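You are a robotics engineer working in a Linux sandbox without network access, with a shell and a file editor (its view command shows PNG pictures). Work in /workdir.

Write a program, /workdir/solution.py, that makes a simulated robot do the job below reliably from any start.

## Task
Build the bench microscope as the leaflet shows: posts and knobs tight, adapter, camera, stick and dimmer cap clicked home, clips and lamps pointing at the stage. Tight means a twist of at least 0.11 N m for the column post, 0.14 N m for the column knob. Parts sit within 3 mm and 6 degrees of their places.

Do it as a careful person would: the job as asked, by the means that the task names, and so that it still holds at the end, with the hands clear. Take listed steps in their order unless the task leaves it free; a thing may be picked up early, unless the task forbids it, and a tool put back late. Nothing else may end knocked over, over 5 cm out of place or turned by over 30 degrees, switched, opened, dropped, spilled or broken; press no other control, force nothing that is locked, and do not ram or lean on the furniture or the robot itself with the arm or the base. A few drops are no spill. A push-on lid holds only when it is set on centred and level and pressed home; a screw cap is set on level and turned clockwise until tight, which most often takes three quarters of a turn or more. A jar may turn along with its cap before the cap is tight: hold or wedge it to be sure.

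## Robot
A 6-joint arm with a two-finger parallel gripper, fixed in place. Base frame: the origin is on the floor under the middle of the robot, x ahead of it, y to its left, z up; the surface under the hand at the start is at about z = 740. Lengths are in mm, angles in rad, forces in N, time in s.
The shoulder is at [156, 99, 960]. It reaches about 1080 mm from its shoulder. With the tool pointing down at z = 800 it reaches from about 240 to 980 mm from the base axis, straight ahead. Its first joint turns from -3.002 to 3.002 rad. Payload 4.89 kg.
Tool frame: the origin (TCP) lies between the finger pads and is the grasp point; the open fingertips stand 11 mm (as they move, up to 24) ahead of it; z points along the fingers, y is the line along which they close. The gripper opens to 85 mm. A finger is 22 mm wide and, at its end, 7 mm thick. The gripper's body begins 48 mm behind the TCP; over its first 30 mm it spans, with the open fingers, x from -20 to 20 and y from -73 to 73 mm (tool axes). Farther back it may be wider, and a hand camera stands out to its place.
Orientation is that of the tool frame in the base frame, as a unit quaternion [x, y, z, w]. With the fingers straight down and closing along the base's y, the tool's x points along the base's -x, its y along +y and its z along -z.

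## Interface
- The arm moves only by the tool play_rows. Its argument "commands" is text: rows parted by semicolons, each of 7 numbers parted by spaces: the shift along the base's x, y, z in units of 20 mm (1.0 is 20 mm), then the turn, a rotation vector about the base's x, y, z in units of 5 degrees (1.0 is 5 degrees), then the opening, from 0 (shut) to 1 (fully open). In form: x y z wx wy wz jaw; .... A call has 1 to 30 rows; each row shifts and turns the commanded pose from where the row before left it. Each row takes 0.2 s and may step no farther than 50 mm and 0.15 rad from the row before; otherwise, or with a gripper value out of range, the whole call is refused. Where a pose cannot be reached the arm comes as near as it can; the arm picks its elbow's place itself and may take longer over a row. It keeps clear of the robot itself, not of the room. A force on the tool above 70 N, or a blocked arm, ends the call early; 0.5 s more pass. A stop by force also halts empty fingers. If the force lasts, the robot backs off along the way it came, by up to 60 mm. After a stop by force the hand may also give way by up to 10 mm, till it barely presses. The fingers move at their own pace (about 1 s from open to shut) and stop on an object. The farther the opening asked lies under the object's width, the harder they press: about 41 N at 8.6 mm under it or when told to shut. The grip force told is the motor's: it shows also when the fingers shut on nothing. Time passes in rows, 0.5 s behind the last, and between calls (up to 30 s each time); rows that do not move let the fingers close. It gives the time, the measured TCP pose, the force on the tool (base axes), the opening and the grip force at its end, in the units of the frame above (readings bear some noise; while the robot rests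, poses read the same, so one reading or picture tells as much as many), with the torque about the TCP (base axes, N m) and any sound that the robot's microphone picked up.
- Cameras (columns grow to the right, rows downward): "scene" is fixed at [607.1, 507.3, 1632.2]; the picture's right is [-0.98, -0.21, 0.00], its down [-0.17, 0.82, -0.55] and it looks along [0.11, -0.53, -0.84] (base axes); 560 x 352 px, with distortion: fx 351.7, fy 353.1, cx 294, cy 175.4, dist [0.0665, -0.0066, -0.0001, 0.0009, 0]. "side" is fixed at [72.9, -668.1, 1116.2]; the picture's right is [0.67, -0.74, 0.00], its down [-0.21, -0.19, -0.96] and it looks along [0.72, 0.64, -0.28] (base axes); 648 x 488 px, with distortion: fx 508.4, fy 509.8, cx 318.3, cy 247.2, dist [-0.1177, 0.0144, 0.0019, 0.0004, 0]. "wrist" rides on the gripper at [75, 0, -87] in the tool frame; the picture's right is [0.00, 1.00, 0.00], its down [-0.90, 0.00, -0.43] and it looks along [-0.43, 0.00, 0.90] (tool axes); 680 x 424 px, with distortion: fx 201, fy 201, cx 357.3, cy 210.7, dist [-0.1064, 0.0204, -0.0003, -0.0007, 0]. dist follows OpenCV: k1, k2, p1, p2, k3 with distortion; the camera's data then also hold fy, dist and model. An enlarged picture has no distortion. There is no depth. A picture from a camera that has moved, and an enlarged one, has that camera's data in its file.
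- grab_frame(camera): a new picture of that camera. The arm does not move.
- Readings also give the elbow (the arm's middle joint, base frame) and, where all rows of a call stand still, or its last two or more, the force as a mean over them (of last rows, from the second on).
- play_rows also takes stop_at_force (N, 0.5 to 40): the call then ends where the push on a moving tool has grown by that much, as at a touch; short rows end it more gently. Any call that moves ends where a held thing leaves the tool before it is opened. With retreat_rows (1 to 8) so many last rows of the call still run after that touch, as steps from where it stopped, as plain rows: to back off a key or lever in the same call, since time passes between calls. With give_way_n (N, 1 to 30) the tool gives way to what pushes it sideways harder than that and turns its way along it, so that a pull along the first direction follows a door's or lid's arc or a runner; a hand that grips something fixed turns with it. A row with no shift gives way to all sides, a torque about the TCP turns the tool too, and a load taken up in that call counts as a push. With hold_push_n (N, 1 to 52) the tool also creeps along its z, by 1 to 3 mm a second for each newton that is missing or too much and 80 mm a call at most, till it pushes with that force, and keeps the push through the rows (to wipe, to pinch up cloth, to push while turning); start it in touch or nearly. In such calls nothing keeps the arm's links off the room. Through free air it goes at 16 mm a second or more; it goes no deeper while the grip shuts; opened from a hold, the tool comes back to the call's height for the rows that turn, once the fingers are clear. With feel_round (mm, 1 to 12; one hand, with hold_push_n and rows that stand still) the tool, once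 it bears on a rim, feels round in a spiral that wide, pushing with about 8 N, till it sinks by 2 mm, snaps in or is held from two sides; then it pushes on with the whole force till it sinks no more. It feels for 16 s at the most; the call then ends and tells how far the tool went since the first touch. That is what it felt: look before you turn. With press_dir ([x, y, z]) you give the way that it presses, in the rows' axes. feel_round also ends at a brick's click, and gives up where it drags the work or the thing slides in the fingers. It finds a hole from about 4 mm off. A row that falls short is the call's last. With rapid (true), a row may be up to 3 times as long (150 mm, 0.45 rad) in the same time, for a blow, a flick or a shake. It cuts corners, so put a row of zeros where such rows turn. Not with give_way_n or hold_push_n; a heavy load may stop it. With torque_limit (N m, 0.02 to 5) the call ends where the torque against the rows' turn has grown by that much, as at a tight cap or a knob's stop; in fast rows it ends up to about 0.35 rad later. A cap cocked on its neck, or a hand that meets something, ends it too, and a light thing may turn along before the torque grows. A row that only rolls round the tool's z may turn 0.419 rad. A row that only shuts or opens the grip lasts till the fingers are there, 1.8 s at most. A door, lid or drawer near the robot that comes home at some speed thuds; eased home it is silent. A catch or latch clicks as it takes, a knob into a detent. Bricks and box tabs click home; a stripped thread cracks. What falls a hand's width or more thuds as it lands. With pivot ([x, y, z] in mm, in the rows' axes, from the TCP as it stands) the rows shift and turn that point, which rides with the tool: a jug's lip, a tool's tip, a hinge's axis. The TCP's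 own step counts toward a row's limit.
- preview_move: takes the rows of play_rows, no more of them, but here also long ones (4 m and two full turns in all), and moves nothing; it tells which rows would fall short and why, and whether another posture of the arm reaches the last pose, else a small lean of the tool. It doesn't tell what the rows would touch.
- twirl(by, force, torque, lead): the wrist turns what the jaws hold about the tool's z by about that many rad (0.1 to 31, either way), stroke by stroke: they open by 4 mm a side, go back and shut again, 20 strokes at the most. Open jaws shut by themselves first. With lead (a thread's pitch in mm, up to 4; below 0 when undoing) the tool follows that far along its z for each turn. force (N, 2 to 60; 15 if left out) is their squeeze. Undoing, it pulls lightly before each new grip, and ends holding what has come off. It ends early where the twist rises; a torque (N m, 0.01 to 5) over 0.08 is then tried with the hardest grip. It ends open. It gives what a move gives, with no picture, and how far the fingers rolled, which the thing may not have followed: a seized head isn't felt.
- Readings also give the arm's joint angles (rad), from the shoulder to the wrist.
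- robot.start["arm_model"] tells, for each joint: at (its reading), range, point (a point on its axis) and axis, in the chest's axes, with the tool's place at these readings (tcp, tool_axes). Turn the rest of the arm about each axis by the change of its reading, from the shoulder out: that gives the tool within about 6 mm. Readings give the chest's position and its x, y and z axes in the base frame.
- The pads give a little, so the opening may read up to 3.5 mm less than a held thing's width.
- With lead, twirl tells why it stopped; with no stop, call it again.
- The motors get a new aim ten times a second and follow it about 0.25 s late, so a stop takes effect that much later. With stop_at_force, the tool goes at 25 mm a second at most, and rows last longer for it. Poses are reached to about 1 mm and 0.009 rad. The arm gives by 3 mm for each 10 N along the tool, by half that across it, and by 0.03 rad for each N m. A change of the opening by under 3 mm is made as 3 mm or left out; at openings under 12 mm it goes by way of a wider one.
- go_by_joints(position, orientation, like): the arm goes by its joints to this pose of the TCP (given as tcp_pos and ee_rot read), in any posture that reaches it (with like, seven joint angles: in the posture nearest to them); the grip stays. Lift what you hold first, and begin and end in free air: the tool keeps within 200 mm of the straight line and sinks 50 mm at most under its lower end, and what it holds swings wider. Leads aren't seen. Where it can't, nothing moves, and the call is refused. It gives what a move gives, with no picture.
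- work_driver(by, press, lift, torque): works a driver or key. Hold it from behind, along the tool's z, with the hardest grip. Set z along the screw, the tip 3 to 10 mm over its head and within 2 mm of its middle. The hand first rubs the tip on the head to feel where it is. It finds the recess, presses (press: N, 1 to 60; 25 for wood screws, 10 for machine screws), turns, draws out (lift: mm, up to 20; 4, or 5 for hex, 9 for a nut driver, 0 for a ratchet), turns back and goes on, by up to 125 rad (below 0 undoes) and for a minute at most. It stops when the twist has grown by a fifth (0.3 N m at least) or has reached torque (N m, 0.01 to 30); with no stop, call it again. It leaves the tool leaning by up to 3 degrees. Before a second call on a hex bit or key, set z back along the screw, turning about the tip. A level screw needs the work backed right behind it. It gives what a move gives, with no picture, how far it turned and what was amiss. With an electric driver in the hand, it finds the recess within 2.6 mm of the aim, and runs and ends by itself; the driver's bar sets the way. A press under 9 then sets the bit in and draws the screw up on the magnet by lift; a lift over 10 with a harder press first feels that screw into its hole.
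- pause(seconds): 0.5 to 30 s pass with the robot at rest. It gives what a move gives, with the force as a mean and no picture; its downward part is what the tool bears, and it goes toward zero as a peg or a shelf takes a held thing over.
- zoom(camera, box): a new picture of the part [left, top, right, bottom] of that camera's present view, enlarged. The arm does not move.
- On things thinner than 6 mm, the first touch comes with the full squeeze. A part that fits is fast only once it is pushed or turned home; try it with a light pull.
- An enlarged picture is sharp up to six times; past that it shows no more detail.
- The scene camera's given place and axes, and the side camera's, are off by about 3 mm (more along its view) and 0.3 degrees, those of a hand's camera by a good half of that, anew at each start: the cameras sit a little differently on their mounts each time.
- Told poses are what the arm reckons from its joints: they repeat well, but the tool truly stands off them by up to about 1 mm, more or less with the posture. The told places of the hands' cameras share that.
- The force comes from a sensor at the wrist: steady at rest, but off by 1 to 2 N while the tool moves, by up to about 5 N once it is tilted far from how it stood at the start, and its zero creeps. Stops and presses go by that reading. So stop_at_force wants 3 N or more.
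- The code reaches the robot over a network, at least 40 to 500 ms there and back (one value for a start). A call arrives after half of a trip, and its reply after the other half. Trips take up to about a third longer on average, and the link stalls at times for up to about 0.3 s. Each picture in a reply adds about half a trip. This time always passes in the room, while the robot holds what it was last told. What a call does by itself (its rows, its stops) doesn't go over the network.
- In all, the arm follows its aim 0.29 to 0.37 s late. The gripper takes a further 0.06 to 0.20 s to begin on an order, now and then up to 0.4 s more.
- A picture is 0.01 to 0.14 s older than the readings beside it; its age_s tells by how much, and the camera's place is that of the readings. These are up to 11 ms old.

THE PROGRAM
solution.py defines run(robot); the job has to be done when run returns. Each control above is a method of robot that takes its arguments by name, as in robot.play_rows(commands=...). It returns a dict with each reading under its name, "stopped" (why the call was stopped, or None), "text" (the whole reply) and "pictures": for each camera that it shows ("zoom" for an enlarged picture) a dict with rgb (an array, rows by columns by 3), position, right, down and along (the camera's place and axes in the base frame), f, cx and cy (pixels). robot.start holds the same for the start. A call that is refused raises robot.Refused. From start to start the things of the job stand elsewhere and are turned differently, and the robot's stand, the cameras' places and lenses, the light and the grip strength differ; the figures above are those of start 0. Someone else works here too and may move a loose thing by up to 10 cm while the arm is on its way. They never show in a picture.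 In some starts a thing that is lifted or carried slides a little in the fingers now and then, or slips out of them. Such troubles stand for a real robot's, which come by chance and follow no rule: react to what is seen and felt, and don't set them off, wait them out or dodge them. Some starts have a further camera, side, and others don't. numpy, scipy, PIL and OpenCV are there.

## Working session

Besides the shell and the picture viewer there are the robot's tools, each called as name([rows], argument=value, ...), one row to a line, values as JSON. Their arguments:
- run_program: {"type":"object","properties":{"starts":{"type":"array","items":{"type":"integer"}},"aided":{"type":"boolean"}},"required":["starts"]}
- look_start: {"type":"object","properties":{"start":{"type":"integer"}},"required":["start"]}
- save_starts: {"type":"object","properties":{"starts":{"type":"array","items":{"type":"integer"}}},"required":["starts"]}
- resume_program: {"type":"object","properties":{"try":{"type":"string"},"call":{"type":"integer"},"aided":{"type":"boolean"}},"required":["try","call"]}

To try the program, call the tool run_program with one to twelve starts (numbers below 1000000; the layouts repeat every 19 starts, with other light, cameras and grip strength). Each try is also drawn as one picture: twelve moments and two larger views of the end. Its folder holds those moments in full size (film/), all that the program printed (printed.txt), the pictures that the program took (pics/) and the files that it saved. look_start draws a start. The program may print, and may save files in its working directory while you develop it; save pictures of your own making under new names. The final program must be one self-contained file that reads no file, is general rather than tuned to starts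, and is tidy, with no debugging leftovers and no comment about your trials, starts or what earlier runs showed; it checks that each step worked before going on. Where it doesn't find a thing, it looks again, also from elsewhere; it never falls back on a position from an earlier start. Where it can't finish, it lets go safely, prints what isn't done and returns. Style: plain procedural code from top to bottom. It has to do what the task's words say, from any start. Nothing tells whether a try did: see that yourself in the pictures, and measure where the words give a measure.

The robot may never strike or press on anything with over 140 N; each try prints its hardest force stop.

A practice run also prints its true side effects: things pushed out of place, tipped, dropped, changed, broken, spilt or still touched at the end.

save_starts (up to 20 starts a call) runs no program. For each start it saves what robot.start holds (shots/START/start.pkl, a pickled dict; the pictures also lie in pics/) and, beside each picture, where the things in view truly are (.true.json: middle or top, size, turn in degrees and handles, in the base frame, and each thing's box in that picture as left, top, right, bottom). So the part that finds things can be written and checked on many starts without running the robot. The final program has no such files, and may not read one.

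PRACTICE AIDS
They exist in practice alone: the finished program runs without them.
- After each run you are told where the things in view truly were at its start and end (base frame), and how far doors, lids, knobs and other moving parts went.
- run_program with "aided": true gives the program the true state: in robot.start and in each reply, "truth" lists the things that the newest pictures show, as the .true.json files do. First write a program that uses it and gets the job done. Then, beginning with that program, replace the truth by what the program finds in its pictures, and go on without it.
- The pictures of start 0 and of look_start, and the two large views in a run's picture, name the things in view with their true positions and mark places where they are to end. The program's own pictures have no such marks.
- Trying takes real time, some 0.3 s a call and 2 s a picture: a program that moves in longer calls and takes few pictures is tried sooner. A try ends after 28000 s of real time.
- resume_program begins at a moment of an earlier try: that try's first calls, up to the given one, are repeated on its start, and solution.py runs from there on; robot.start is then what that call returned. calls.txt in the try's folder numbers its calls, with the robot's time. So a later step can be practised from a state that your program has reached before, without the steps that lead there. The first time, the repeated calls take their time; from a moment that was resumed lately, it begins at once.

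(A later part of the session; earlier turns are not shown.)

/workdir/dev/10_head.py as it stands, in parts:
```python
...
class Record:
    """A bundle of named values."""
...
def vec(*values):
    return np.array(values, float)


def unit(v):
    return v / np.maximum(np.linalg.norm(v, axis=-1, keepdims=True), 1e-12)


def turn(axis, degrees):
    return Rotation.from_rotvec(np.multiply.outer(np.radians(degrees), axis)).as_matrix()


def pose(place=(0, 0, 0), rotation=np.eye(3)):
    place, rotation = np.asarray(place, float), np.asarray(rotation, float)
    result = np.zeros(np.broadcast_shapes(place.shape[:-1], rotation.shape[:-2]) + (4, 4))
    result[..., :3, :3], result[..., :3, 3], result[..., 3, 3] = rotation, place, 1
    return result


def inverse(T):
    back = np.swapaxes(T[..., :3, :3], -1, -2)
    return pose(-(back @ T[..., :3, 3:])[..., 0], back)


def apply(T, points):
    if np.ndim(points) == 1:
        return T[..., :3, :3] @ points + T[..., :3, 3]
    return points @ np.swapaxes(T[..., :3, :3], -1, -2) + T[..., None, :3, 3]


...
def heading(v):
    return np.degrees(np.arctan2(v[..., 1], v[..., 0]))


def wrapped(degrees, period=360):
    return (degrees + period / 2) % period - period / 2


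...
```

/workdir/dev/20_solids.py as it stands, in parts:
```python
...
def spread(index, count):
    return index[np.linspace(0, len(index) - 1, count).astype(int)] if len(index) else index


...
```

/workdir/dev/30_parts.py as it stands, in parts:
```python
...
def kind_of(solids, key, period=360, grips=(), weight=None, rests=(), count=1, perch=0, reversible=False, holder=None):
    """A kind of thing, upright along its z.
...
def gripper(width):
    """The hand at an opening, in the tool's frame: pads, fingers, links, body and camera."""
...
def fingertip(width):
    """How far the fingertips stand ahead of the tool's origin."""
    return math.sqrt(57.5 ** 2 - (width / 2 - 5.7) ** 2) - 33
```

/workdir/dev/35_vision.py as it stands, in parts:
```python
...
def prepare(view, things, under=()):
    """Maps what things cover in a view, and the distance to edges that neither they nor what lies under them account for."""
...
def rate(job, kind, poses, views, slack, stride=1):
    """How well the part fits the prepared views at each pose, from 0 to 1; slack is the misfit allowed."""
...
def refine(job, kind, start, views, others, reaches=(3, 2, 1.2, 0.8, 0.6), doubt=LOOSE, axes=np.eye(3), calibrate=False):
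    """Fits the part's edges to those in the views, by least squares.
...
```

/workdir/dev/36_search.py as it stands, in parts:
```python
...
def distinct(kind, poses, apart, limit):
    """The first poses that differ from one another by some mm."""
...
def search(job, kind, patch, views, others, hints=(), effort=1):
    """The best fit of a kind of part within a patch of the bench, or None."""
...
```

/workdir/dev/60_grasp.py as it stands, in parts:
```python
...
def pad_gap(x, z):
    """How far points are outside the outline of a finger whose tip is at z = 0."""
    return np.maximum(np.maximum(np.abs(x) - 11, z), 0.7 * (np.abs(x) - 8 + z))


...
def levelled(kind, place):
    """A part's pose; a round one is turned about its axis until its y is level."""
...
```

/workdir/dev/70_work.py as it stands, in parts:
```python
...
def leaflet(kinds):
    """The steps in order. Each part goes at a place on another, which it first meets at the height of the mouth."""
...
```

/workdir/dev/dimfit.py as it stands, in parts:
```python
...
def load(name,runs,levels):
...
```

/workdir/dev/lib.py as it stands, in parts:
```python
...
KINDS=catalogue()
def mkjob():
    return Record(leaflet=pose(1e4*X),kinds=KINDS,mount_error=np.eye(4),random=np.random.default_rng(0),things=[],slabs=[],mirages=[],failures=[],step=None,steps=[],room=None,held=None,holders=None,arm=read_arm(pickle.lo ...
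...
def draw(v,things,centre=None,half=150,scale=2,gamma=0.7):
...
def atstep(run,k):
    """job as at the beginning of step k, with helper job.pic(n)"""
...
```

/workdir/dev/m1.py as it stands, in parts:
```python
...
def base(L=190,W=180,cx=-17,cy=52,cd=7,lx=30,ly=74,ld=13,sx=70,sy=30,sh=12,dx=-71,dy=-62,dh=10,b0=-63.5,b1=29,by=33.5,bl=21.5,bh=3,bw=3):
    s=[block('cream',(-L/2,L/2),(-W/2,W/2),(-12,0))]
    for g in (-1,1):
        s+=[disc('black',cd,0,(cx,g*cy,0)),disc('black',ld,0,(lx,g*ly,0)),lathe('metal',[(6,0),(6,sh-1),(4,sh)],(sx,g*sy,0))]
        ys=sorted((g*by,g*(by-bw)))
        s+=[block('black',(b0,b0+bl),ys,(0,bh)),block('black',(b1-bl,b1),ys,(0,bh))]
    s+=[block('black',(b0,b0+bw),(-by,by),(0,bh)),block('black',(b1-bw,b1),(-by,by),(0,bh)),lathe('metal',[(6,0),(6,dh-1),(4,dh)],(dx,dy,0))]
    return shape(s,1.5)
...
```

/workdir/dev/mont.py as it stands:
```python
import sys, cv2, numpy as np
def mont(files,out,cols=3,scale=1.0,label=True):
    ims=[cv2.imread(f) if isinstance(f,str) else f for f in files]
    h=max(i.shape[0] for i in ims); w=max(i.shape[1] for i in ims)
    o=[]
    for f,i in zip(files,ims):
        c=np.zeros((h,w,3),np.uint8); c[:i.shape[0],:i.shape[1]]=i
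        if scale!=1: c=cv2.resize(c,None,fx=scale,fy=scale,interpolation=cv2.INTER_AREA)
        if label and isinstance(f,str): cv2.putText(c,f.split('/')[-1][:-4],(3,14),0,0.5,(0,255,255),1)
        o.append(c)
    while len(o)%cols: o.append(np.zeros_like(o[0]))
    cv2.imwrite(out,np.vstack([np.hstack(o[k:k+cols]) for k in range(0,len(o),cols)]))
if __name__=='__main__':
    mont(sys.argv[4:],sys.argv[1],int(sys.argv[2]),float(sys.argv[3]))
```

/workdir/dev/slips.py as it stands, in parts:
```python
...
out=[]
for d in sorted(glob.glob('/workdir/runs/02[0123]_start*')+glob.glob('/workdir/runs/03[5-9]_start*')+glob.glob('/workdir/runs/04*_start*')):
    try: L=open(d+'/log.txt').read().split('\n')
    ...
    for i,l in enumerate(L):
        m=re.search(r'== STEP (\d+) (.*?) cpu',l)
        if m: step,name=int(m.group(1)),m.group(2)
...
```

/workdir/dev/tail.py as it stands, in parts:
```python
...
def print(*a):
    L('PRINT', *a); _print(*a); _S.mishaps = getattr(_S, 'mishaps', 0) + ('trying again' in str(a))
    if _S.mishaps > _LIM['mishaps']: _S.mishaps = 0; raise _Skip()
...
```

View /tmp/a.png

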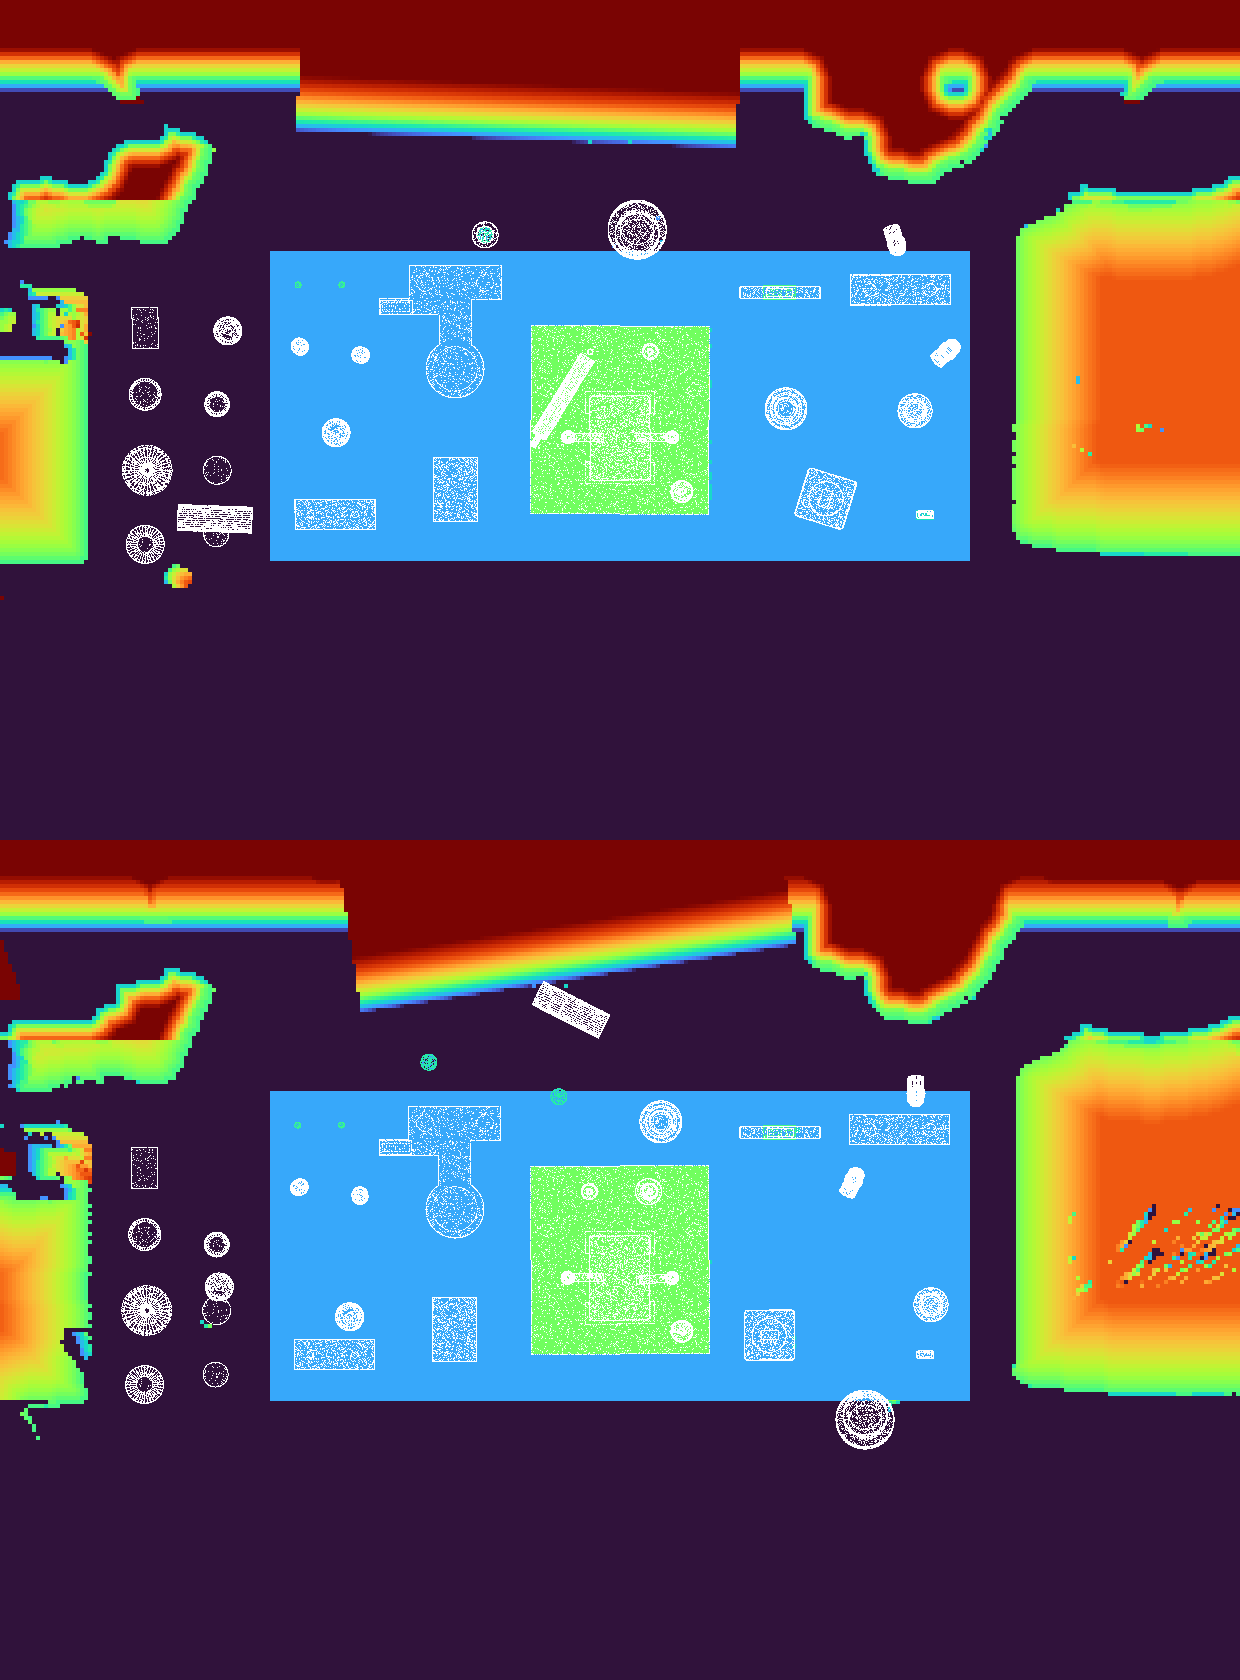

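```bash
cd /workdir/dev; export OMP_NUM_THREADS=1 OPENBLAS_NUM_THREADS=1; sed -n '/STEP 5 /,/STOCK/p' ../runs/037_start112/log.txt | cut -c1-200; python slips.py | awk '{print $2}' | sort | uniq -c; cat rp.py; ls -d ../runs/0[23]* | wc -l; ls ../runs/020_start*/ | head -20
```

```text
 521 c273 p81 == STEP 5 column post cpu 48 real 843 mem 305
 528 c279 p84 inspect True 0.68 (135.4 278.1 -17.8 t0 y-4) moved 0.3 
 528 c279 p84 plan 0.2s cost 2.3 w16 lean 0 open 26/26 tilt 0/0 at [ 0.  0. 88.] to (68.0 30.0 0.0 t0 y-30)
 539 c287 p85 picked w 16.0 last look q0.65 s1.00 [ 0.  0. -0.] err [-0.1  0.   0.6]
 543 c290 p86 grip SLIP w 16.0 0.59 0.77 0.64 0.74 0.66 [-1.8 -0.1 24.9] [ 0.2 -1.8 -0. ]
 552 c295 p87 grip ok w 16.0 0.64 0.68 0.67 0.70 0.62 [ 0.2 -0.1 -0. ] [-0.   0.1 -0. ]
 552 c296 p88 sighted e0.89 s0.47 [ 0.4 -0.4  0. ]
 559 c301 p88     play_rows {'stop_at_force': 4.5} [ 68.4  29.4 117.4] F [1.4, 1.0, 0.5] w 16.0 stopped in row 4: TOUCH; the commanded pos []
 559 c301 p88 sink True off [-0.  -0.1  4. ] F [1.4 1.  0.5]
 576 c315 p93 inspect False 0.29 (103.3 70.5 -12.6 t90 y-178) moved 74.8 
 638 c365 p118 STOCK cpu 11 cap:0.78 plate:0.89 clip:0.78 clip:0.79 post:0.66 arm:0.67 camera:0.57 monitor:0.66 light:0.66 lens:0.73 tube:0.81 tube:0.77 adapter:0.74 knob:0.75 knob:0.64 stick:0.60 rac
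      3 adapter
      1 arm
      8 camera
      2 cap
     27 clip
      4 knob
     18 lamp
      2 lens
      5 light
      6 monitor
      2 plate
      3 post
      2 stick
      4 tube
import pickle,sys,numpy as np,glob
def load(run):
    d=sorted(glob.glob(f'/workdir/runs/{run}*'))[0]; f=open(d+'/replies.pkl','rb'); out=[pickle.load(f)]
    while True:
        try: out.append(pickle.load(f))
        except Exception: break
    return d,out
if __name__=='__main__':
    d,R=load(sys.argv[1]); a,b=int(sys.argv[2]),int(sys.argv[3])
    for k in range(a,min(b+1,len(R))):
        n,kw,r=R[k]
        if n=='zoom': print(k,'zoom'); continue
        s=''
        if 'commands' in kw:
            rows=np.array([[float(x) for x in row.split()] for row in kw['commands'].split(';')]); s='%d rows d%s j%.0f'%(len(rows),(rows[:,:3].sum(0)*20).round(1),rows[-1,6]*85)
        print(k,'%.1f'%r['t'],n[:5],s,{a:b for a,b in kw.items() if a not in('commands','press_dir')} or '',r['tcp_pos'],'F',r['ft_force'],'w',r['gripper_width'],r['gripper_force'],(r['stopped'] or '')[:int(sys.argv[4]) if len(sys.argv)>4 else 30])
81
../runs/020_start48/:
calls.txt
film
film.png
log.txt
pics
printed.txt
replies.pkl
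solution.py
state00.pkl
state01.pkl
state02.pkl
state03.pkl
state04.pkl
state05.pkl
state06.pkl
state07.pkl
state08.pkl
state09.pkl
state10.pkl
```

```bash
cd /workdir/dev; export OMP_NUM_THREADS=1 OPENBLAS_NUM_THREADS=1; cat > mkslips.py <<'E'
from lib import *
import re
cases=[]
for d in sorted(glob.glob('/workdir/runs/02[0123]_start*')+glob.glob('/workdir/runs/03[5-9]_start*')):
    try: L=open(d+'/log.txt').read().split('\n')
    except OSError: continue
    run=d.split('/')[-1]; cur=None
    for i,l in enumerate(L):
        m=re.search(r'== STEP (\d+) (.*?) cpu',l)
        if m: step=int(m.group(1))
        m=re.search(r'c(\d+) p(\d+) inspect True \S+ \((\S+) (\S+) (\S+) t(\S+) y(\S+)\)',l)
        if m: insp=[float(x) for x in m.groups()]
        m=re.search(r'c(\d+) p(\d+) picked w (\S+)',l)
        if m: cur=dict(run=run,step=step,insp=insp,pick=(int(m.group(1)),int(m.group(2))),w=float(m.group(3)),checks=[],after=None); cases.append(cur)
        m=re.search(r'c(\d+) p(\d+) grip (\S+) w (\S+) (.*?) \[(.*?)\] \[(.*?)\]',l)
        if m and cur and cur['after'] is None: cur['checks'].append((int(m.group(2)),m.group(3)=='SLIP',[float(x) for x in m.group(6).split()],[float(x) for x in m.group(7).split()]))
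        if cur and cur['after'] is None and (' sink ' in l or 'PRINT' in l or ' inspect' in l): cur['after']=re.sub(r' F .*','',' '.join(l.split()[3:]))[:50]
rng=np.random.default_rng(0)
slip=[c for c in cases if any(k[1] for k in c['checks']) and c['step']<19]
calm=[c for c in cases if c['checks'] and not any(k[1] for k in c['checks']) and c['step']<19 and c['run']>'035']
calm=[calm[i] for i in rng.permutation(len(calm))[:90]]
out=[]
for c in slip+calm:
    job=atstep(c['run'],c['step']); kind=job.step.kind
    pc,pp=c['pick']; ip=int(c['insp'][1]); views=[job.pic(n) for n in (ip-2,ip-1,ip,pp)]
    at=job.base.pose[:3,3]+vec(*c['insp'][2:5]); tilt,yaw=c['insp'][5:7]
    others=[t for t in job.things if t.kind is not kind]
    if tilt<2: fit=refine(job,kind,pose(at,turn(Z,yaw)),views,others,(1.5,1,0.7),vec(.3,.3,.3,.05,.05,1))
    else:
        Rs=turn(Z,np.arange(0,360,5))[:,None]@turn(Y,tilt)@turn(Z,np.arange(0,360,5))[None]; Rs=Rs.reshape(-1,3,3); Rs=Rs[np.abs(wrapped(heading(Rs[:,:,0])-yaw))<4] if kind.period else Rs[::72]
        for v in views: prepare(v,[])
        P=pose(at,Rs); P=distinct(kind,P[np.argsort(-rate(job,kind,P,views,2))],3,5)
        fit=max((refine(job,kind,p,views,others) for p in P),key=lambda f:f.quality)
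    r=job.R[pc][2]; tool=pose(r['tcp_pos'],Rotation.from_quat(r['ee_rot']).as_matrix())
    place=levelled(kind,fit.pose)
    if not kind.period:
        place=min((place@pose(rotation=turn(Z,a)) for a in range(0,360,15)),key=lambda p:-abs(p[:3,1]@tool[:3,1]))
    grip=inverse(tool)@place
    g=min(range(len(kind.grips)),key=lambda k:abs(kind.grips[k].width-c['w'])+0.05*np.linalg.norm(apply(grip,kind.grips[k].touch)-10*Z,axis=1).min()+10*(1-np.abs(kind.grips[k].axes@grip[1,:3]).max()))
    c.update(kind=kind.name,grip=grip,pinch=g,down=-tool[2,:3],q=fit.quality,colours=job.colours.astype(np.float16),pics=[])
    for k in c['checks']:
        v=job.pic(k[0]); c['pics'].append(dict(told=v.told,pose=v.pose,f=v.f,centre=v.centre,image=cv2.imencode('.png',v.image)[1],size=v.size,tool=job.tool,width=job.width))
    pickle.dump(c,open('/workdir/data/slips/%03d.pkl'%len(out),'wb')); out.append(c['run'])
    if fit.quality<0.4: print(len(out)-1,c['run'],kind.name,'q%.2f'%fit.quality,flush=True)
print(len(slip),len(calm))
E
mkdir -p ../data/slips; time python mkslips.py; df -h /workdir | tail -1
```

```text
86 90
/dev/vda        252G   20G   62G  24% /
real	0m58.261s
user	0m45.244s
sys	0m3.498s
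```

```bash
cd /workdir/dev; export OMP_NUM_THREADS=1 OPENBLAS_NUM_THREADS=1; cat > t8.py <<'E'
from lib import *
import lib
STEPS=leaflet(KINDS)
def case(i):
    c=pickle.load(open('/workdir/data/slips/%03d.pkl'%i,'rb')); job=mkjob(); job.colours=c['colours'].astype(np.float32); job.step=STEPS[c['step']]
    kind=KINDS[c['kind']]; job.held=Record(kind=kind,grip=c['grip'],pinch=kind.grips[c['pinch']],downs=[c['down']],slid=False,settled=True)
    c['views']=[]
    for p in c['pics']:
        c['views'].append(Record(told=p['told'],pose=p['pose'],f=p['f'],centre=p['centre'],size=p['size'],image=cv2.imdecode(p['image'],1),edges=None,hand=Record(kind=Record(solids=gripper(round(p['width']))[:7]),pose=p['tool'])))
    return c,job
def at(c,job,k):
    job.tool,job.width=c['pics'][k]['tool'],c['pics'][k]['width']; lib.picture_of=lambda *a:c['views'][k]; return c['views'][k]
def delta(c,job,g=None):
    g=job.held.grip if g is None else g; m=job.held.kind.middle
    return np.r_[apply(g,m)-apply(c['grip'],m),np.degrees(Rotation.from_matrix(g[:3,:3]@c['grip'][:3,:3].T).as_rotvec())]
def through(i,f):
    c,job=case(i); out=[]
    for k in range(len(c['pics'])):
        at(c,job,k); s=f(job); job.held.slid=False; out.append((s,delta(c,job),job.held.grip))
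    return c,job,out
if __name__=='__main__':
    res={}
    for i in range(176): res[i]=through(i,check_grip)[2]
    pickle.dump(res,open('/tmp/%s.pkl'%sys.argv[1],'wb'))
E
time python t8.py old
cat > e.py <<'E'
from t8 import *
old=pickle.load(open('/tmp/old.pkl','rb'))
for i in range(176):
    c,job=case(i); log=np.sum([k[2] for k in c['checks']],0); d=old[i][-1][1]
    bad=np.abs(log-d[:3]).max()>1.2
    if bad or i<86 and ('PRINT' in c['after'] or 'False' in c['after']) or c['kind']=='column post' and i<86: print(i,c['run'],c['kind'],'log',log.round(1),'now',d.round(0),[int(o[0]) for o in old[i]],c['after'])
E
python e.py
```

```text
1 020_start49 stage clip log [-0.6 -0.6  1.4] now [-0. -0. -0.  2.  0. -3.] [0, 0] sink True off [-0.4 -0.2 -0.2]
7 020_start54 spacer tube log [-4.4  0.   3.9] now [-4. -0.  3.  0.  6. -0.] [0, 1, 0, 0] sink False off [-0.3 -1.7 77.9]
9 020_start56 side lamp log [-1.5 -0.2  2. ] now [-1. -1.  0. -1.  1.  0.] [0, 0] sink True off [-0.2 0.6 -1.3]
14 021_start61 stick log [-1.3  0.3  1.5] now [-0.  0. -0. -0. -1. -0.] [0, 0] sink True off [-0.1 -0.3 0.6]
18 021_start62 stick log [-0.9  0.2  0.3] now [-0.  0. -0. -0. -1.  0.] [0] PRINT stick: the stick slipped out of the fingers;
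21 021_start63 column knob log [-1.9  0.2  0.9] now [-0.  0.  0.  0. -1. -0.] [0, 0] sink True off [ 1. -0.1 2.9]
22 021_start64 side lamp log [-1.8  0.6  1.2] now [-1.  0. -1.  0. -0. -0.] [0, 0] sink True off [-0.2 -0.2 -0.9]
23 021_start66 dimmer cap log [-2.9 -0.4  1.8] now [ 0. -1. -0. -0.  0. -0.] [0, 0, 0, 0] sink True off [-0.3 0.5 -5. ]
27 021_start67 stage clip log [ -1.5  -0.9 -12.2] now [ -1.  -1. -17.  -0. -30.   1.] [1] PRINT stage clip: the stage clip has slid too far 
28 022_start68 stage clip log [-0.7 -0.2 -2.3] now [-3. -0. -0.  3.  1. -1.] [1, 0, 0, 0] sink True off [-0.1 -0. 0.9]
33 022_start70 column knob log [-1.5  0.5 -0.3] now [-3.  1.  0.  0. -1.  0.] [1, 0, 0, 0] inspect True 0.65 (71.5 178.9 -3.9 t90 y50) moved 
36 022_start73 spacer tube log [-3.4  0.1  2.6] now [-4.  0.  2. -0.  3.  0.] [0, 1, 0, 0] sink False off [ 0.2 -0.8 64.2]
39 022_start77 stage clip log [ 0.1 -0.3 -4.7] now [ 2. -1.  3.  1. 20.  0.] [0, 1, 1] PRINT stage clip: the stage clip has slid too far 
40 022_start77 side lamp log [-1.6 -0.5  1.8] now [-0. -0. -0. -1.  0. -0.] [0, 0] sink True off [ 0.2 -0.1 -0.9]
41 023_start78 side lamp log [-0.6 -0.8  1.3] now [-0. -1. -0. -0.  1.  1.] [0, 0] sink True off [ 0.7 -0.1 0.6]
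43 023_start80 side lamp log [ 0.9 -1.3 -0.8] now [-0.  0. -0. -0.  1.  1.] [0, 0, 0, 0] sink True off [-0.7 -1.1 0. ]
53 035_start92 stage clip log [-4.7 -0.1  3.4] now [-3. -0.  1.  7.  0. 13.] [0, 0, 1, 0] sink True off [-1. -0.4 -0.1]
54 035_start92 side lamp log [  2.8 -11.4   4.8] now [  2. -11.   3.  26.   4. -18.] [1, 1, 0, 0] sink True off [ 0.1 0.1 -0.3]
57 035_start94 side lamp log [-1.9 -0.2  2.5] now [-1. -0.  2. -0.  1.  0.] [0, 1] sink False off [-1.5 -2.2 8.3]
63 036_start101 dimmer cap log [-0.9  0.9  1. ] now [-2.  1.  2. -0. -7. -0.] [0, 0, 1, 0] sink True off [-0.6 -0.2 -0.5]
65 036_start101 stage clip log [-0.9  0.7 -2.2] now [-2.  2. -1.  2. -1.  1.] [0, 1, 0, 0] sink True off [-1.1 0.2 1.1]
66 036_start101 column post log [-1.   0.3  7.3] now [-0.  0.  6. -0.  0.  0.] [1, 0] sink True off [ 2. -0.8 2. ]
70 036_start102 column post log [-0.2 -0.3 19.1] now [-0. -0. 16.  0. -0. -0.] [1, 0] sink True off [0.3 0.2 0.2]
75 037_start108 stage clip log [-1.5 -0.   5.1] now [ -3.   0.   7.  -1. -11.  -0.] [0, 1, 0, 0] inspect True 0.66 (-21.2 -238.8 -11.2 t90 y44) mov
76 037_start108 stage clip log [0.1 0.8 0.1] now [  1.   1.  -2.  -5.  -0. -10.] [0, 1, 0, 0] sink True off [0.2 0.1 0.3]
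81 037_start111 camera log [-1.3 -0.1 17.9] now [-2. -0. 18. -0. -9. -0.] [1, 0] sink False off [-1.5 -1.7 6. ]
82 037_start112 column post log [-1.6 -0.2 24.9] now [-0. -0. 18.  0. -1. -0.] [1, 0] sink True off [-0. -0.1 4. ]
83 037_start115 stage clip log [0.3 0.5 0.3] now [ -3.   0.   2.  -0. -12.   1.] [0, 1, 0, 0] inspect True 0.64 (-58.0 -205.2 -14.5 t81 y24) mov
153 035_start96 stage clip log [-0.4  0.5 -0.3] now [-4.  1.  2.  1. -3. -0.] [0, 1] sink True off [ 0.2 -0.2 0.3]
real	0m48.427s
user	0m42.628s
sys	0m3.781s
```

```bash
cd /workdir/dev; export OMP_NUM_THREADS=1 OPENBLAS_NUM_THREADS=1; cat > e.py <<'E'
from t8 import *
# profile of the fit along the slide for some cases
for i in (82,70,66,81,7,36):
    c,job=case(i); kind=job.held.kind; print(i,c['run'],c['kind'],c['after'])
    for k in range(min(2,len(c['pics']))):
        v=at(c,job,k); axes=job.tool[:3,:3]; d=unit(c['down']*(1,0,1)); row=[]
        for s in np.arange(0,30,2.0):
            f=refine(job,kind,job.tool@pose(s*d)@c['grip'],[v],[],(2,1.2,0.8,0.6),vec(1,0.3,1.5,0.4,3,0.4),axes)
            e=delta(c,job,inverse(job.tool)@f.pose); row.append('%.0f/%.0f:%.0f,%.0f'%(e[2],e[4],100*f.edges,100*f.colour))
        print('  ',' '.join(row))
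E
python e.py
```

```text
82 037_start112 column post sink True off [-0. -0.1 4. ]
   0/1:70,76 2/1:73,81 4/0:71,80 6/-1:78,84 9/2:81,80 10/2:81,77 13/1:87,76 14/1:89,75 16/-0:94,84 18/-1:90,85 19/-1:91,79 21/-2:89,86 23/-2:88,83 26/0:76,81 28/-0:74,91
   0/0:68,76 2/0:67,73 4/-1:70,77 6/1:67,73 8/2:70,67 11/1:74,70 13/1:75,71 14/1:77,70 16/0:82,75 18/-0:82,78 20/-1:81,76 21/-2:81,76 24/1:73,81 26/-0:71,85 27/-0:69,78
70 036_start102 column post sink True off [0.3 0.2 0.2]
   0/0:66,75 2/1:66,79 4/-0:67,81 6/-0:68,85 8/0:66,86 10/2:74,84 12/1:78,88 15/-0:86,88 16/-0:87,87 18/-1:85,81 20/-1:84,93 21/-2:84,86 23/-2:83,85 26/-1:70,88 28/-0:68,88
   -0/0:48,74 2/0:48,75 4/1:49,73 6/0:52,83 8/0:54,84 10/1:57,84 12/1:61,85 15/-1:69,74 16/-0:69,82 18/-0:68,76 20/-1:67,79 21/-1:68,77 24/-1:61,93 26/0:58,87 28/-0:59,85
66 036_start101 column post sink True off [ 2. -0.8 2. ]
   1/0:68,80 2/1:68,86 4/0:72,71 6/-0:75,86 7/-0:74,83 9/-1:71,86 11/-1:69,84 13/-1:65,89 15/-1:61,89 18/-0:57,88 20/-1:56,86 22/-1:54,90 24/0:52,92 26/-1:54,92 28/-0:50,91
   0/1:59,84 2/1:63,89 4/1:64,80 7/1:69,78 8/0:66,80 10/-0:62,82 11/-1:68,88 14/1:62,79 16/-0:61,84 18/-0:62,81 20/-1:62,82 21/-1:60,82 24/-0:57,86 25/1:56,83 28/-1:56,83
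81 037_start111 camera sink False off [-1.5 -1.7 6. ]
   -1/-1:33,54 3/-1:31,73 5/0:32,74 6/0:31,69 11/-2:57,80 10/0:50,74 14/-1:68,79 16/0:85,74 17/-3:70,76 17/-4:72,80 19/-2:40,71 22/-2:34,68 24/-0:34,62 26/1:30,59 27/-1:30,57
   0/-1:23,68 2/-0:28,73 5/0:31,71 7/2:31,64 9/-3:46,75 12/1:50,76 15/0:85,76 16/0:87,76 17/-3:71,74 18/-1:45,73 20/-1:38,64 22/-1:33,68 24/-0:29,57 27/-1:29,58 29/0:28,54
7 020_start54 spacer tube sink False off [-0.3 -1.7 77.9]
   0/0:91,93 0/1:91,94 1/1:88,92 3/0:70,95 4/-0:62,93 5/1:53,92 7/1:43,92 7/5:54,91 9/6:49,91 10/6:47,90 11/6:50,92 12/6:51,91 13/1:25,92 14/1:26,92 15/1:28,95
   0/4:58,95 1/-1:64,90 0/1:81,92 2/0:69,91 3/-0:59,94 5/-1:60,91 6/-1:58,94 7/-1:56,92 8/-1:54,92 9/1:45,88 10/1:39,88 11/-1:34,92 12/1:34,86 13/2:33,89 14/1:34,88
36 022_start73 spacer tube sink False off [ 0.2 -0.8 64.2]
   -0/0:88,93 0/1:92,93 1/1:86,94 3/0:60,89 4/0:56,91 5/0:54,94 6/0:54,93 7/0:52,93 8/-1:49,93 9/-1:36,93 10/-1:39,93 11/-1:35,92 12/-1:34,92 13/0:32,94 14/0:30,94
   -0/2:69,91 1/2:77,86 2/2:78,88 2/2:73,87 4/2:61,93 5/3:55,91 6/-0:59,90 7/0:51,87 8/0:48,88 9/-0:48,89 11/3:50,92 11/0:35,90 12/-0:34,91 13/-0:31,88 14/-1:31,92
```

```bash
cd /workdir/dev; export OMP_NUM_THREADS=1 OPENBLAS_NUM_THREADS=1; cat > e.py <<'E'
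from t8 import *
c,job=case(81); kind=job.held.kind; v=at(c,job,0); d=unit(c['down']*(1,0,1)); print(d,c['grip'].round(2),job.width,fingertip(job.width))
for s in (10,12,14,15,16,17,18):
    p=job.tool@pose(s*d)@c['grip']; touch = apply(inverse(job.tool) @ p, spread(job.held.pinch.touch, 100)); t2=apply(inverse(job.tool) @ p, job.held.pinch.touch)
    print(s,pad_gap(touch[..., 0], touch[..., 2] - fingertip(job.width)).min(),pad_gap(t2[..., 0], t2[..., 2] - fingertip(job.width)).min())
f=refine(job,kind,job.tool@pose(16*d)@c['grip'],[v],[],(2,1.2,0.8,0.6),vec(1,0.3,1.5,0.4,3,0.4),job.tool[:3,:3])
cv2.imwrite('/tmp/a.png',draw(v,[f,Record(kind=kind_of(gripper(round(job.width))[:6],0),pose=job.tool)],scale=1.5))
E
python e.py;  sed -n '/STEP 16 /,/STEP 17/p' ../runs/037_start111/log.txt | cut -c1-170
```

```text
[-0.00282816  0.          0.999996  ] [[-0.   -1.    0.    0.42]
 [-1.    0.   -0.    0.27]
 [ 0.   -0.   -1.   28.87]
 [ 0.    0.    0.    1.  ]] 50.0 21.164194815394424
10 -10.524415637508351 -10.524415637508351
12 -10.513413687984995 -10.524519206382264
14 -10.519070016057485 -10.52462277525612
15 -10.521898180093745 -10.521898180093745
16 -10.524726344129975 -10.524726344129975
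17 -9.527953419466556 -9.527953419466556
18 -8.527957418730537 -8.53371625355436
1504 c741 p199 == STEP 16 camera cpu 108 real 2064 mem 316
1513 c747 p202 inspect True 0.65 (-99.3 -169.7 -18.4 t0 y178) moved 1.2 
1513 c747 p202 plan 0.1s cost 2.3 w50 lean 0 open 60/60 tilt 0/0 at [ 0.   0.  28.6] to (-18.2 0.1 151.2 t0 y-180)
1529 c755 p203 picked w 50.0 last look q0.72 s1.00 [-0.1 -1.  -0.1] err [-0.4  0.   0. ]
1534 c758 p204 grip SLIP w 50.0 0.28 0.60 0.53 0.44 0.46 [-1.3 -0.1 18. ] [ 0.  -6.8 -0. ]
1540 c763 p205 grip ok w 50.0 0.56 0.50 0.50 0.30 0.51 [-0.  -0.  -0.1] [ 0.   0.1 -0. ]
1540 c764 p206 sighted e0.63 s0.15 [-0.2 -0.4  0. ]
1544 c767 p206     play_rows {'stop_at_force': 4.5} [-18.   -1.6 204.1] F [1.2, 0.9, 0.7] w 50.0 stopped in row 5: TOUCH; the commanded pos []
1546 c768 p206     play_rows {'hold_push_n': 9} [-18.2  -1.7 203.7] F [0.0, 1.1, 6.8] w 50.0  []
1549 c770 p206     play_rows {'stop_at_force': 7} [-17.   -1.5 204.1] F [1.4, 0.5, 0.4] w 50.0 stopped in row 10: TOUCH; the commanded po []
1552 c771 p206     play_rows {'stop_at_force': 7} [-19.6  -1.4 204.1] F [1.3, 0.4, 1.1] w 50.0 stopped in row 11: TOUCH; the commanded po []
1555 c772 p206     play_rows {'stop_at_force': 7} [-18.1  -0.5 204.2] F [1.4, 1.0, 0.0] w 50.0 stopped in row 11: TOUCH; the commanded po []
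1558 c773 p206     play_rows {'stop_at_force': 7} [-18.6  -2.9 203.8] F [1.5, 0.8, -0.1] w 50.0 stopped in row 11: TOUCH; the commanded po []
1560 c774 p206     play_rows {'stop_at_force': 7} [-19.1  -0.5 204.2] F [1.6, 0.7, 0.6] w 50.0 stopped in row 11: TOUCH; the commanded po []
1563 c775 p206     play_rows {'stop_at_force': 7} [-17.4  -2.4 203.9] F [1.1, 1.1, 1.0] w 50.0 stopped in row 11: TOUCH; the commanded po []
1566 c776 p206     play_rows {'stop_at_force': 7} [-15.7  -1.2 203.7] F [1.5, 0.6, 0.9] w 50.0 stopped in row 11: TOUCH; the commanded po []
1569 c777 p206     play_rows {'stop_at_force': 7} [-20.8  -0.5 204. ] F [1.4, 1.2, 0.7] w 50.0 stopped in row 11: TOUCH; the commanded po []
1572 c778 p206     play_rows {'stop_at_force': 7} [-17.   -4.1 203.6] F [0.6, 0.9, 0.6] w 50.0 stopped in row 11: TOUCH; the commanded po []
1575 c779 p206     play_rows {'stop_at_force': 7} [-18.5   0.8 204.3] F [1.9, 0.9, 0.0] w 50.0 stopped in row 11: TOUCH; the commanded po []
1578 c780 p206     play_rows {'stop_at_force': 7} [-19.3  -3.6 203.9] F [1.6, 1.5, 0.4] w 50.0 stopped in row 11: TOUCH; the commanded po []
1580 c781 p206     play_rows {'stop_at_force': 7} [-16.6   0.  204.2] F [1.4, 1.0, 0.2] w 50.0 stopped in row 11: TOUCH; the commanded po []
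1583 c782 p206     play_rows {'stop_at_force': 7} [-20.8  -1.9 204.1] F [1.7, 0.9, -0.1] w 50.0 stopped in row 11: TOUCH; the commanded po []
1586 c783 p206     play_rows {'stop_at_force': 7} [-15.6  -2.6 204. ] F [1.5, 0.6, 0.2] w 50.0 stopped in row 11: TOUCH; the commanded po []
1589 c784 p206     play_rows {'stop_at_force': 7} [-19.9   0.3 204.2] F [1.7, 1.0, 0.3] w 50.0 stopped in row 11: TOUCH; the commanded po []
1592 c785 p206     play_rows {'stop_at_force': 7} [-18.3  -4.2 203.8] F [1.5, 0.6, 0.6] w 50.0 stopped in row 11: TOUCH; the commanded po []
1595 c786 p206     play_rows {'stop_at_force': 7} [-17.6   1.  204.3] F [1.7, 1.2, 0.2] w 50.0 stopped in row 11: TOUCH; the commanded po []
1598 c787 p206     play_rows {'stop_at_force': 7} [-19.8  -3.3 203.8] F [1.4, 0.6, 0.3] w 50.0 stopped in row 11: TOUCH; the commanded po []
1598 c787 p206 sink False off [-1.5 -1.7  6. ] F [1.4 0.6 0.3]
1601 c790 p207 grip ok w 50.0 0.56 0.59 0.52 0.54 0.49 [ 0.1 -0.  -0. ] [ 0.   0.1 -0. ]
1604 c794 p208 grip ok w 50.0 0.56 0.62 0.50 0.51 0.47 [-0.1 -0.  -0.1] [ 0.   0.1 -0. ]
1604 c795 p209 sighted e0.61 s0.14 [0.1 0.  0. ]
1609 c798 p209     play_rows {'stop_at_force': 4.5} [-18.4  -0.7 204.2] F [1.0, 0.7, 0.7] w 50.0 stopped in row 5: TOUCH; the commanded pos []
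1611 c799 p209     play_rows {'hold_push_n': 9} [-18.5  -0.9 203.9] F [0.4, 1.1, 7.6] w 50.0  []
1614 c801 p209     play_rows {'stop_at_force': 7} [-16.5  -1.1 204.1] F [1.2, 0.9, -0.1] w 50.0 stopped in row 10: TOUCH; the commanded po []
1617 c802 p209     play_rows {'stop_at_force': 7} [-19.4  -0.9 204. ] F [1.7, 0.8, -0.2] w 50.0 stopped in row 11: TOUCH; the commanded po []
1620 c803 p209     play_rows {'stop_at_force': 7} [-17.2   0.  204.2] F [1.7, 0.7, 0.3] w 50.0 stopped in row 11: TOUCH; the commanded po []
1623 c804 p209     play_rows {'stop_at_force': 7} [-18.6  -2.6 203.7] F [1.7, 1.0, 0.1] w 50.0 stopped in row 11: TOUCH; the commanded po []
1626 c805 p209     play_rows {'stop_at_force': 7} [-1.890e+01  1.000e-01  2.043e+02] F [1.9, 0.9, 0.0] w 50.0 stopped in row 11: TOUCH; the commanded po []
1628 c806 p209     play_rows {'stop_at_force': 7} [-17.   -2.3 203.7] F [1.9, 1.0, 0.4] w 50.0 stopped in row 11: TOUCH; the commanded po []
1631 c807 p209     play_rows {'stop_at_force': 7} [-15.6  -0.4 204. ] F [1.3, 1.4, 0.3] w 50.0 stopped in row 11: TOUCH; the commanded po []
1634 c808 p209     play_rows {'stop_at_force': 7} [-2.05e+01 -1.00e-01  2.04e+02] F [2.0, 0.9, 1.2] w 50.0 stopped in row 11: TOUCH; the commanded po []
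1637 c809 p209     play_rows {'stop_at_force': 7} [-16.4  -3.2 203.8] F [1.3, 1.4, 0.3] w 50.0 stopped in row 11: TOUCH; the commanded po []
1640 c810 p209     play_rows {'stop_at_force': 7} [-18.5   1.  204.2] F [1.6, 1.1, 0.1] w 50.0 stopped in row 11: TOUCH; the commanded po []
1643 c811 p209     play_rows {'stop_at_force': 7} [-18.7  -3.1 203.9] F [1.6, 1.0, 0.7] w 50.0 stopped in row 11: TOUCH; the commanded po []
1646 c812 p209     play_rows {'stop_at_force': 7} [-16.    0.4 204.2] F [1.6, 1.2, 0.4] w 50.0 stopped in row 11: TOUCH; the commanded po []
1649 c813 p209     play_rows {'stop_at_force': 7} [-20.8  -1.6 203.9] F [1.5, 1.3, -0.1] w 50.0 stopped in row 11: TOUCH; the commanded po []
1652 c814 p209     play_rows {'stop_at_force': 7} [-15.5  -1.3 204. ] F [1.7, 1.4, 0.2] w 50.0 stopped in row 11: TOUCH; the commanded po []
1654 c815 p209     play_rows {'stop_at_force': 7} [-19.4   0.  204. ] F [1.4, 1.3, 0.5] w 50.0 stopped in row 11: TOUCH; the commanded po []
1658 c816 p209     play_rows {'stop_at_force': 7} [-17.2  -3.3 203.7] F [1.9, 1.4, 0.3] w 50.0 stopped in row 11: TOUCH; the commanded po []
1660 c817 p209     play_rows {'stop_at_force': 7} [-17.4   1.4 204.2] F [1.9, 1.0, 0.0] w 50.0 stopped in row 11: TOUCH; the commanded po []
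1663 c818 p209     play_rows {'stop_at_force': 7} [-19.9  -3.2 203.8] F [1.2, 1.1, 0.2] w 50.0 stopped in row 11: TOUCH; the commanded po []
1663 c818 p209 sink False off [-1.9 -2.1  6.1] F [1.2 1.1 0.2]
1666 c821 p210 grip ok w 50.0 0.57 0.43 0.57 0.52 0.46 [ 0.1 -0.  -0.1] [ 0.  -0.1 -0. ]
1670 c825 p211 grip ok w 50.0 0.59 0.50 0.62 0.52 0.52 [ 0.   0.  -0.1] [0.  0.1 0. ]
1670 c826 p212 sighted e0.61 s0.15 [ 0.3 -0.2  0. ]
1675 c829 p212     play_rows {'stop_at_force': 4.5} [-17.9  -0.7 204.1] F [1.3, 0.9, 0.6] w 50.0 stopped in row 5: TOUCH; the commanded pos []
1676 c830 p212     play_rows {'hold_push_n': 9} [-18.1  -0.8 203.7] F [-0.3, 1.8, 7.3] w 50.0  []
1680 c832 p212     play_rows {'stop_at_force': 7} [-16.5  -1.7 204. ] F [1.5, 0.6, 0.3] w 50.0 stopped in row 10: TOUCH; the commanded po []
1683 c833 p212     play_rows {'stop_at_force': 7} [-19.2  -1.4 204.1] F [1.5, 0.9, 0.5] w 50.0 stopped in row 11: TOUCH; the commanded po []
1686 c834 p212     play_rows {'stop_at_force': 7} [-17.6  -0.6 204.3] F [0.7, 1.0, 0.3] w 50.0 stopped in row 11: TOUCH; the commanded po []
1688 c835 p212     play_rows {'stop_at_force': 7} [-18.6  -2.1 204.3] F [0.7, 1.1, 0.1] w 50.0 stopped in row 11: TOUCH; the commanded po []
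1691 c836 p212     play_rows {'stop_at_force': 7} [-18.3  -0.8 204.2] F [0.9, 1.6, 1.0] w 50.0 stopped in row 11: TOUCH; the commanded po []
1694 c837 p212     play_rows {'stop_at_force': 7} [-16.6  -2.2 204.1] F [1.6, 0.8, 0.6] w 50.0 stopped in row 11: TOUCH; the commanded po []
1697 c838 p212     play_rows {'stop_at_force': 7} [-16.   -0.5 204. ] F [1.5, 1.0, -0.2] w 50.0 stopped in row 11: TOUCH; the commanded po []
1700 c839 p212     play_rows {'stop_at_force': 7} [-20.2  -0.8 204.2] F [1.7, 1.2, 0.0] w 50.0 stopped in row 11: TOUCH; the commanded po []
1702 c840 p212     play_rows {'stop_at_force': 7} [-15.7  -3.5 203.9] F [1.4, 0.9, 0.1] w 50.0 stopped in row 11: TOUCH; the commanded po []
1705 c841 p212     play_rows {'stop_at_force': 7} [-19.2   1.4 204.1] F [1.7, 1.0, -0.1] w 50.0 stopped in row 11: TOUCH; the commanded po []
1708 c842 p212     play_rows {'stop_at_force': 7} [-18.2  -3.9 203.7] F [1.5, 1.6, 1.1] w 50.0 stopped in row 11: TOUCH; the commanded po []
1711 c843 p212     play_rows {'stop_at_force': 7} [-1.640e+01  2.000e-01  2.041e+02] F [1.4, 0.8, -0.1] w 50.0 stopped in row 11: TOUCH; the commanded po []
1714 c844 p212     play_rows {'stop_at_force': 7} [-20.6  -2.  204. ] F [1.7, 1.3, 0.7] w 50.0 stopped in row 11: TOUCH; the commanded po []
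1717 c845 p212     play_rows {'stop_at_force': 7} [-15.5  -1.8 203.9] F [1.8, 0.8, 0.3] w 50.0 stopped in row 11: TOUCH; the commanded po []
1720 c846 p212     play_rows {'stop_at_force': 7} [-1.93e+01 -2.00e-01  2.04e+02] F [2.0, 1.1, 0.8] w 50.0 stopped in row 11: TOUCH; the commanded po []
1722 c847 p212     play_rows {'stop_at_force': 7} [-17.7  -3.5 204. ] F [1.5, 0.9, 0.4] w 50.0 stopped in row 11: TOUCH; the commanded po []
1725 c848 p212     play_rows {'stop_at_force': 7} [-16.6   1.2 204.1] F [1.7, 1.2, 0.7] w 50.0 stopped in row 10: TOUCH; the commanded po []
1728 c849 p212     play_rows {'stop_at_force': 7} [-19.8  -2.9 203.8] F [1.5, 1.1, 1.2] w 50.0 stopped in row 11: TOUCH; the commanded po []
1728 c849 p212 sink False off [-1.9 -1.5  6.3] F [1.5 1.1 1.2]
1731 c852 p213 grip ok w 50.0 0.56 0.53 0.56 0.51 0.60 [ 0.  0. -0.] [ 0. -0.  0.]
1735 c856 p214 grip ok w 50.0 0.57 0.51 0.60 0.51 0.49 [ 0.1 -0.  -0.1] [-0. -0.  0.]
1735 c856 p214 PRINT camera: the camera does not go in; trying again
1738 c859 p215 grip ok w 50.0 0.56 0.57 0.52 0.62 0.56 [-0.  0. -0.] [0.  0.1 0. ]
1751 c864 p215     play_rows {'stop_at_force': 4.5} [  -2.4 -175.1   28. ] F [1.2, 1.3, 0.3] w 50.0 stopped in row 9: TOUCH; the commanded pos []
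1763 c872 p217 support True 0.77 (-17.6 -1.3 135.8 t0 y6) moved 1.8 
1770 c878 p220 inspect True 0.59 (-0.4 -169.6 -18.0 t0 y160) moved 4.5 
1770 c878 p220 plan 0.0s cost 2.1 w50 lean 0 open 60/60 tilt 0/0 at [ 0.   0.  28.6] to (-17.6 -1.3 150.4 t0 y-180)
1786 c886 p221 picked w 50.0 last look q0.70 s1.00 [ 0.2 -0.1 -0.1] err [ 0.2  0.  -0.3]
1790 c889 p222 grip ok w 50.0 0.74 0.71 0.46 0.58 0.52 [-0.2 -0.   0.3] [-0.   0.2 -0. ]
1796 c894 p223 grip ok w 50.0 0.80 0.73 0.49 0.48 0.60 [-0.1  0.1 -0. ] [-0.  0.  0.]
1796 c895 p224 sighted e0.63 s0.29 [ 0.4 -0.1  0. ]
1802 c899 p224     play_rows {'stop_at_force': 4.5} [-17.2  -2.  180.7] F [1.4, 0.9, 0.4] w 50.0 stopped in row 5: TOUCH; the commanded pos []
1804 c900 p224     play_rows {'hold_push_n': 9} [-17.   -2.1 180.2] F [-0.3, 0.9, 7.0] w 50.0  []
1806 c902 p224     play_rows {'hold_push_n': 20} [-17.   -1.6 179.7] F [-2.1, 0.5, 18.2] w 50.0  []
1809 c904 p224     play_rows {'hold_push_n': 28} [-17.1  -2.2 179.2] F [-5.0, 2.5, 27.0] w 50.0  []
1810 c905 p224 sink True off [ 0.3 -0.6  1.2] F [0.3 0.7 8.6]
1819 c912 p226 inspect True 0.75 (-17.3 -2.5 151.6 t1 y-180) moved 1.7 misfit 0.0 1.1 1.2 0.1
1828 c918 p226     play_rows {'stop_at_force': 4.5} [-18.   -2.4 216.8] F [1.6, 1.0, 0.6] w 0.0 stopped in row 8: TOUCH; the commanded pos []
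1830 c919 p226     play_rows {'hold_push_n': 32} [-18.2  -3.1 214.7] F [-2.6, 2.2, 28.6] w 0.0  []
1833 c922 p226     play_rows {'hold_push_n': 42} [-18.4  -2.9 214. ] F [-6.2, 3.2, 37.9] w 0.0  ['snap']
1836 c925 p226 pressed True
1841 c929 p228 inspect True 0.81 (-17.4 -1.2 150.1 t1 y-180) moved 2.0 misfit 0.0 -0.3 1.5 0.2
1841 c929 p228 == STEP 17 monitor cpu 112 real 2657 mem 316
```

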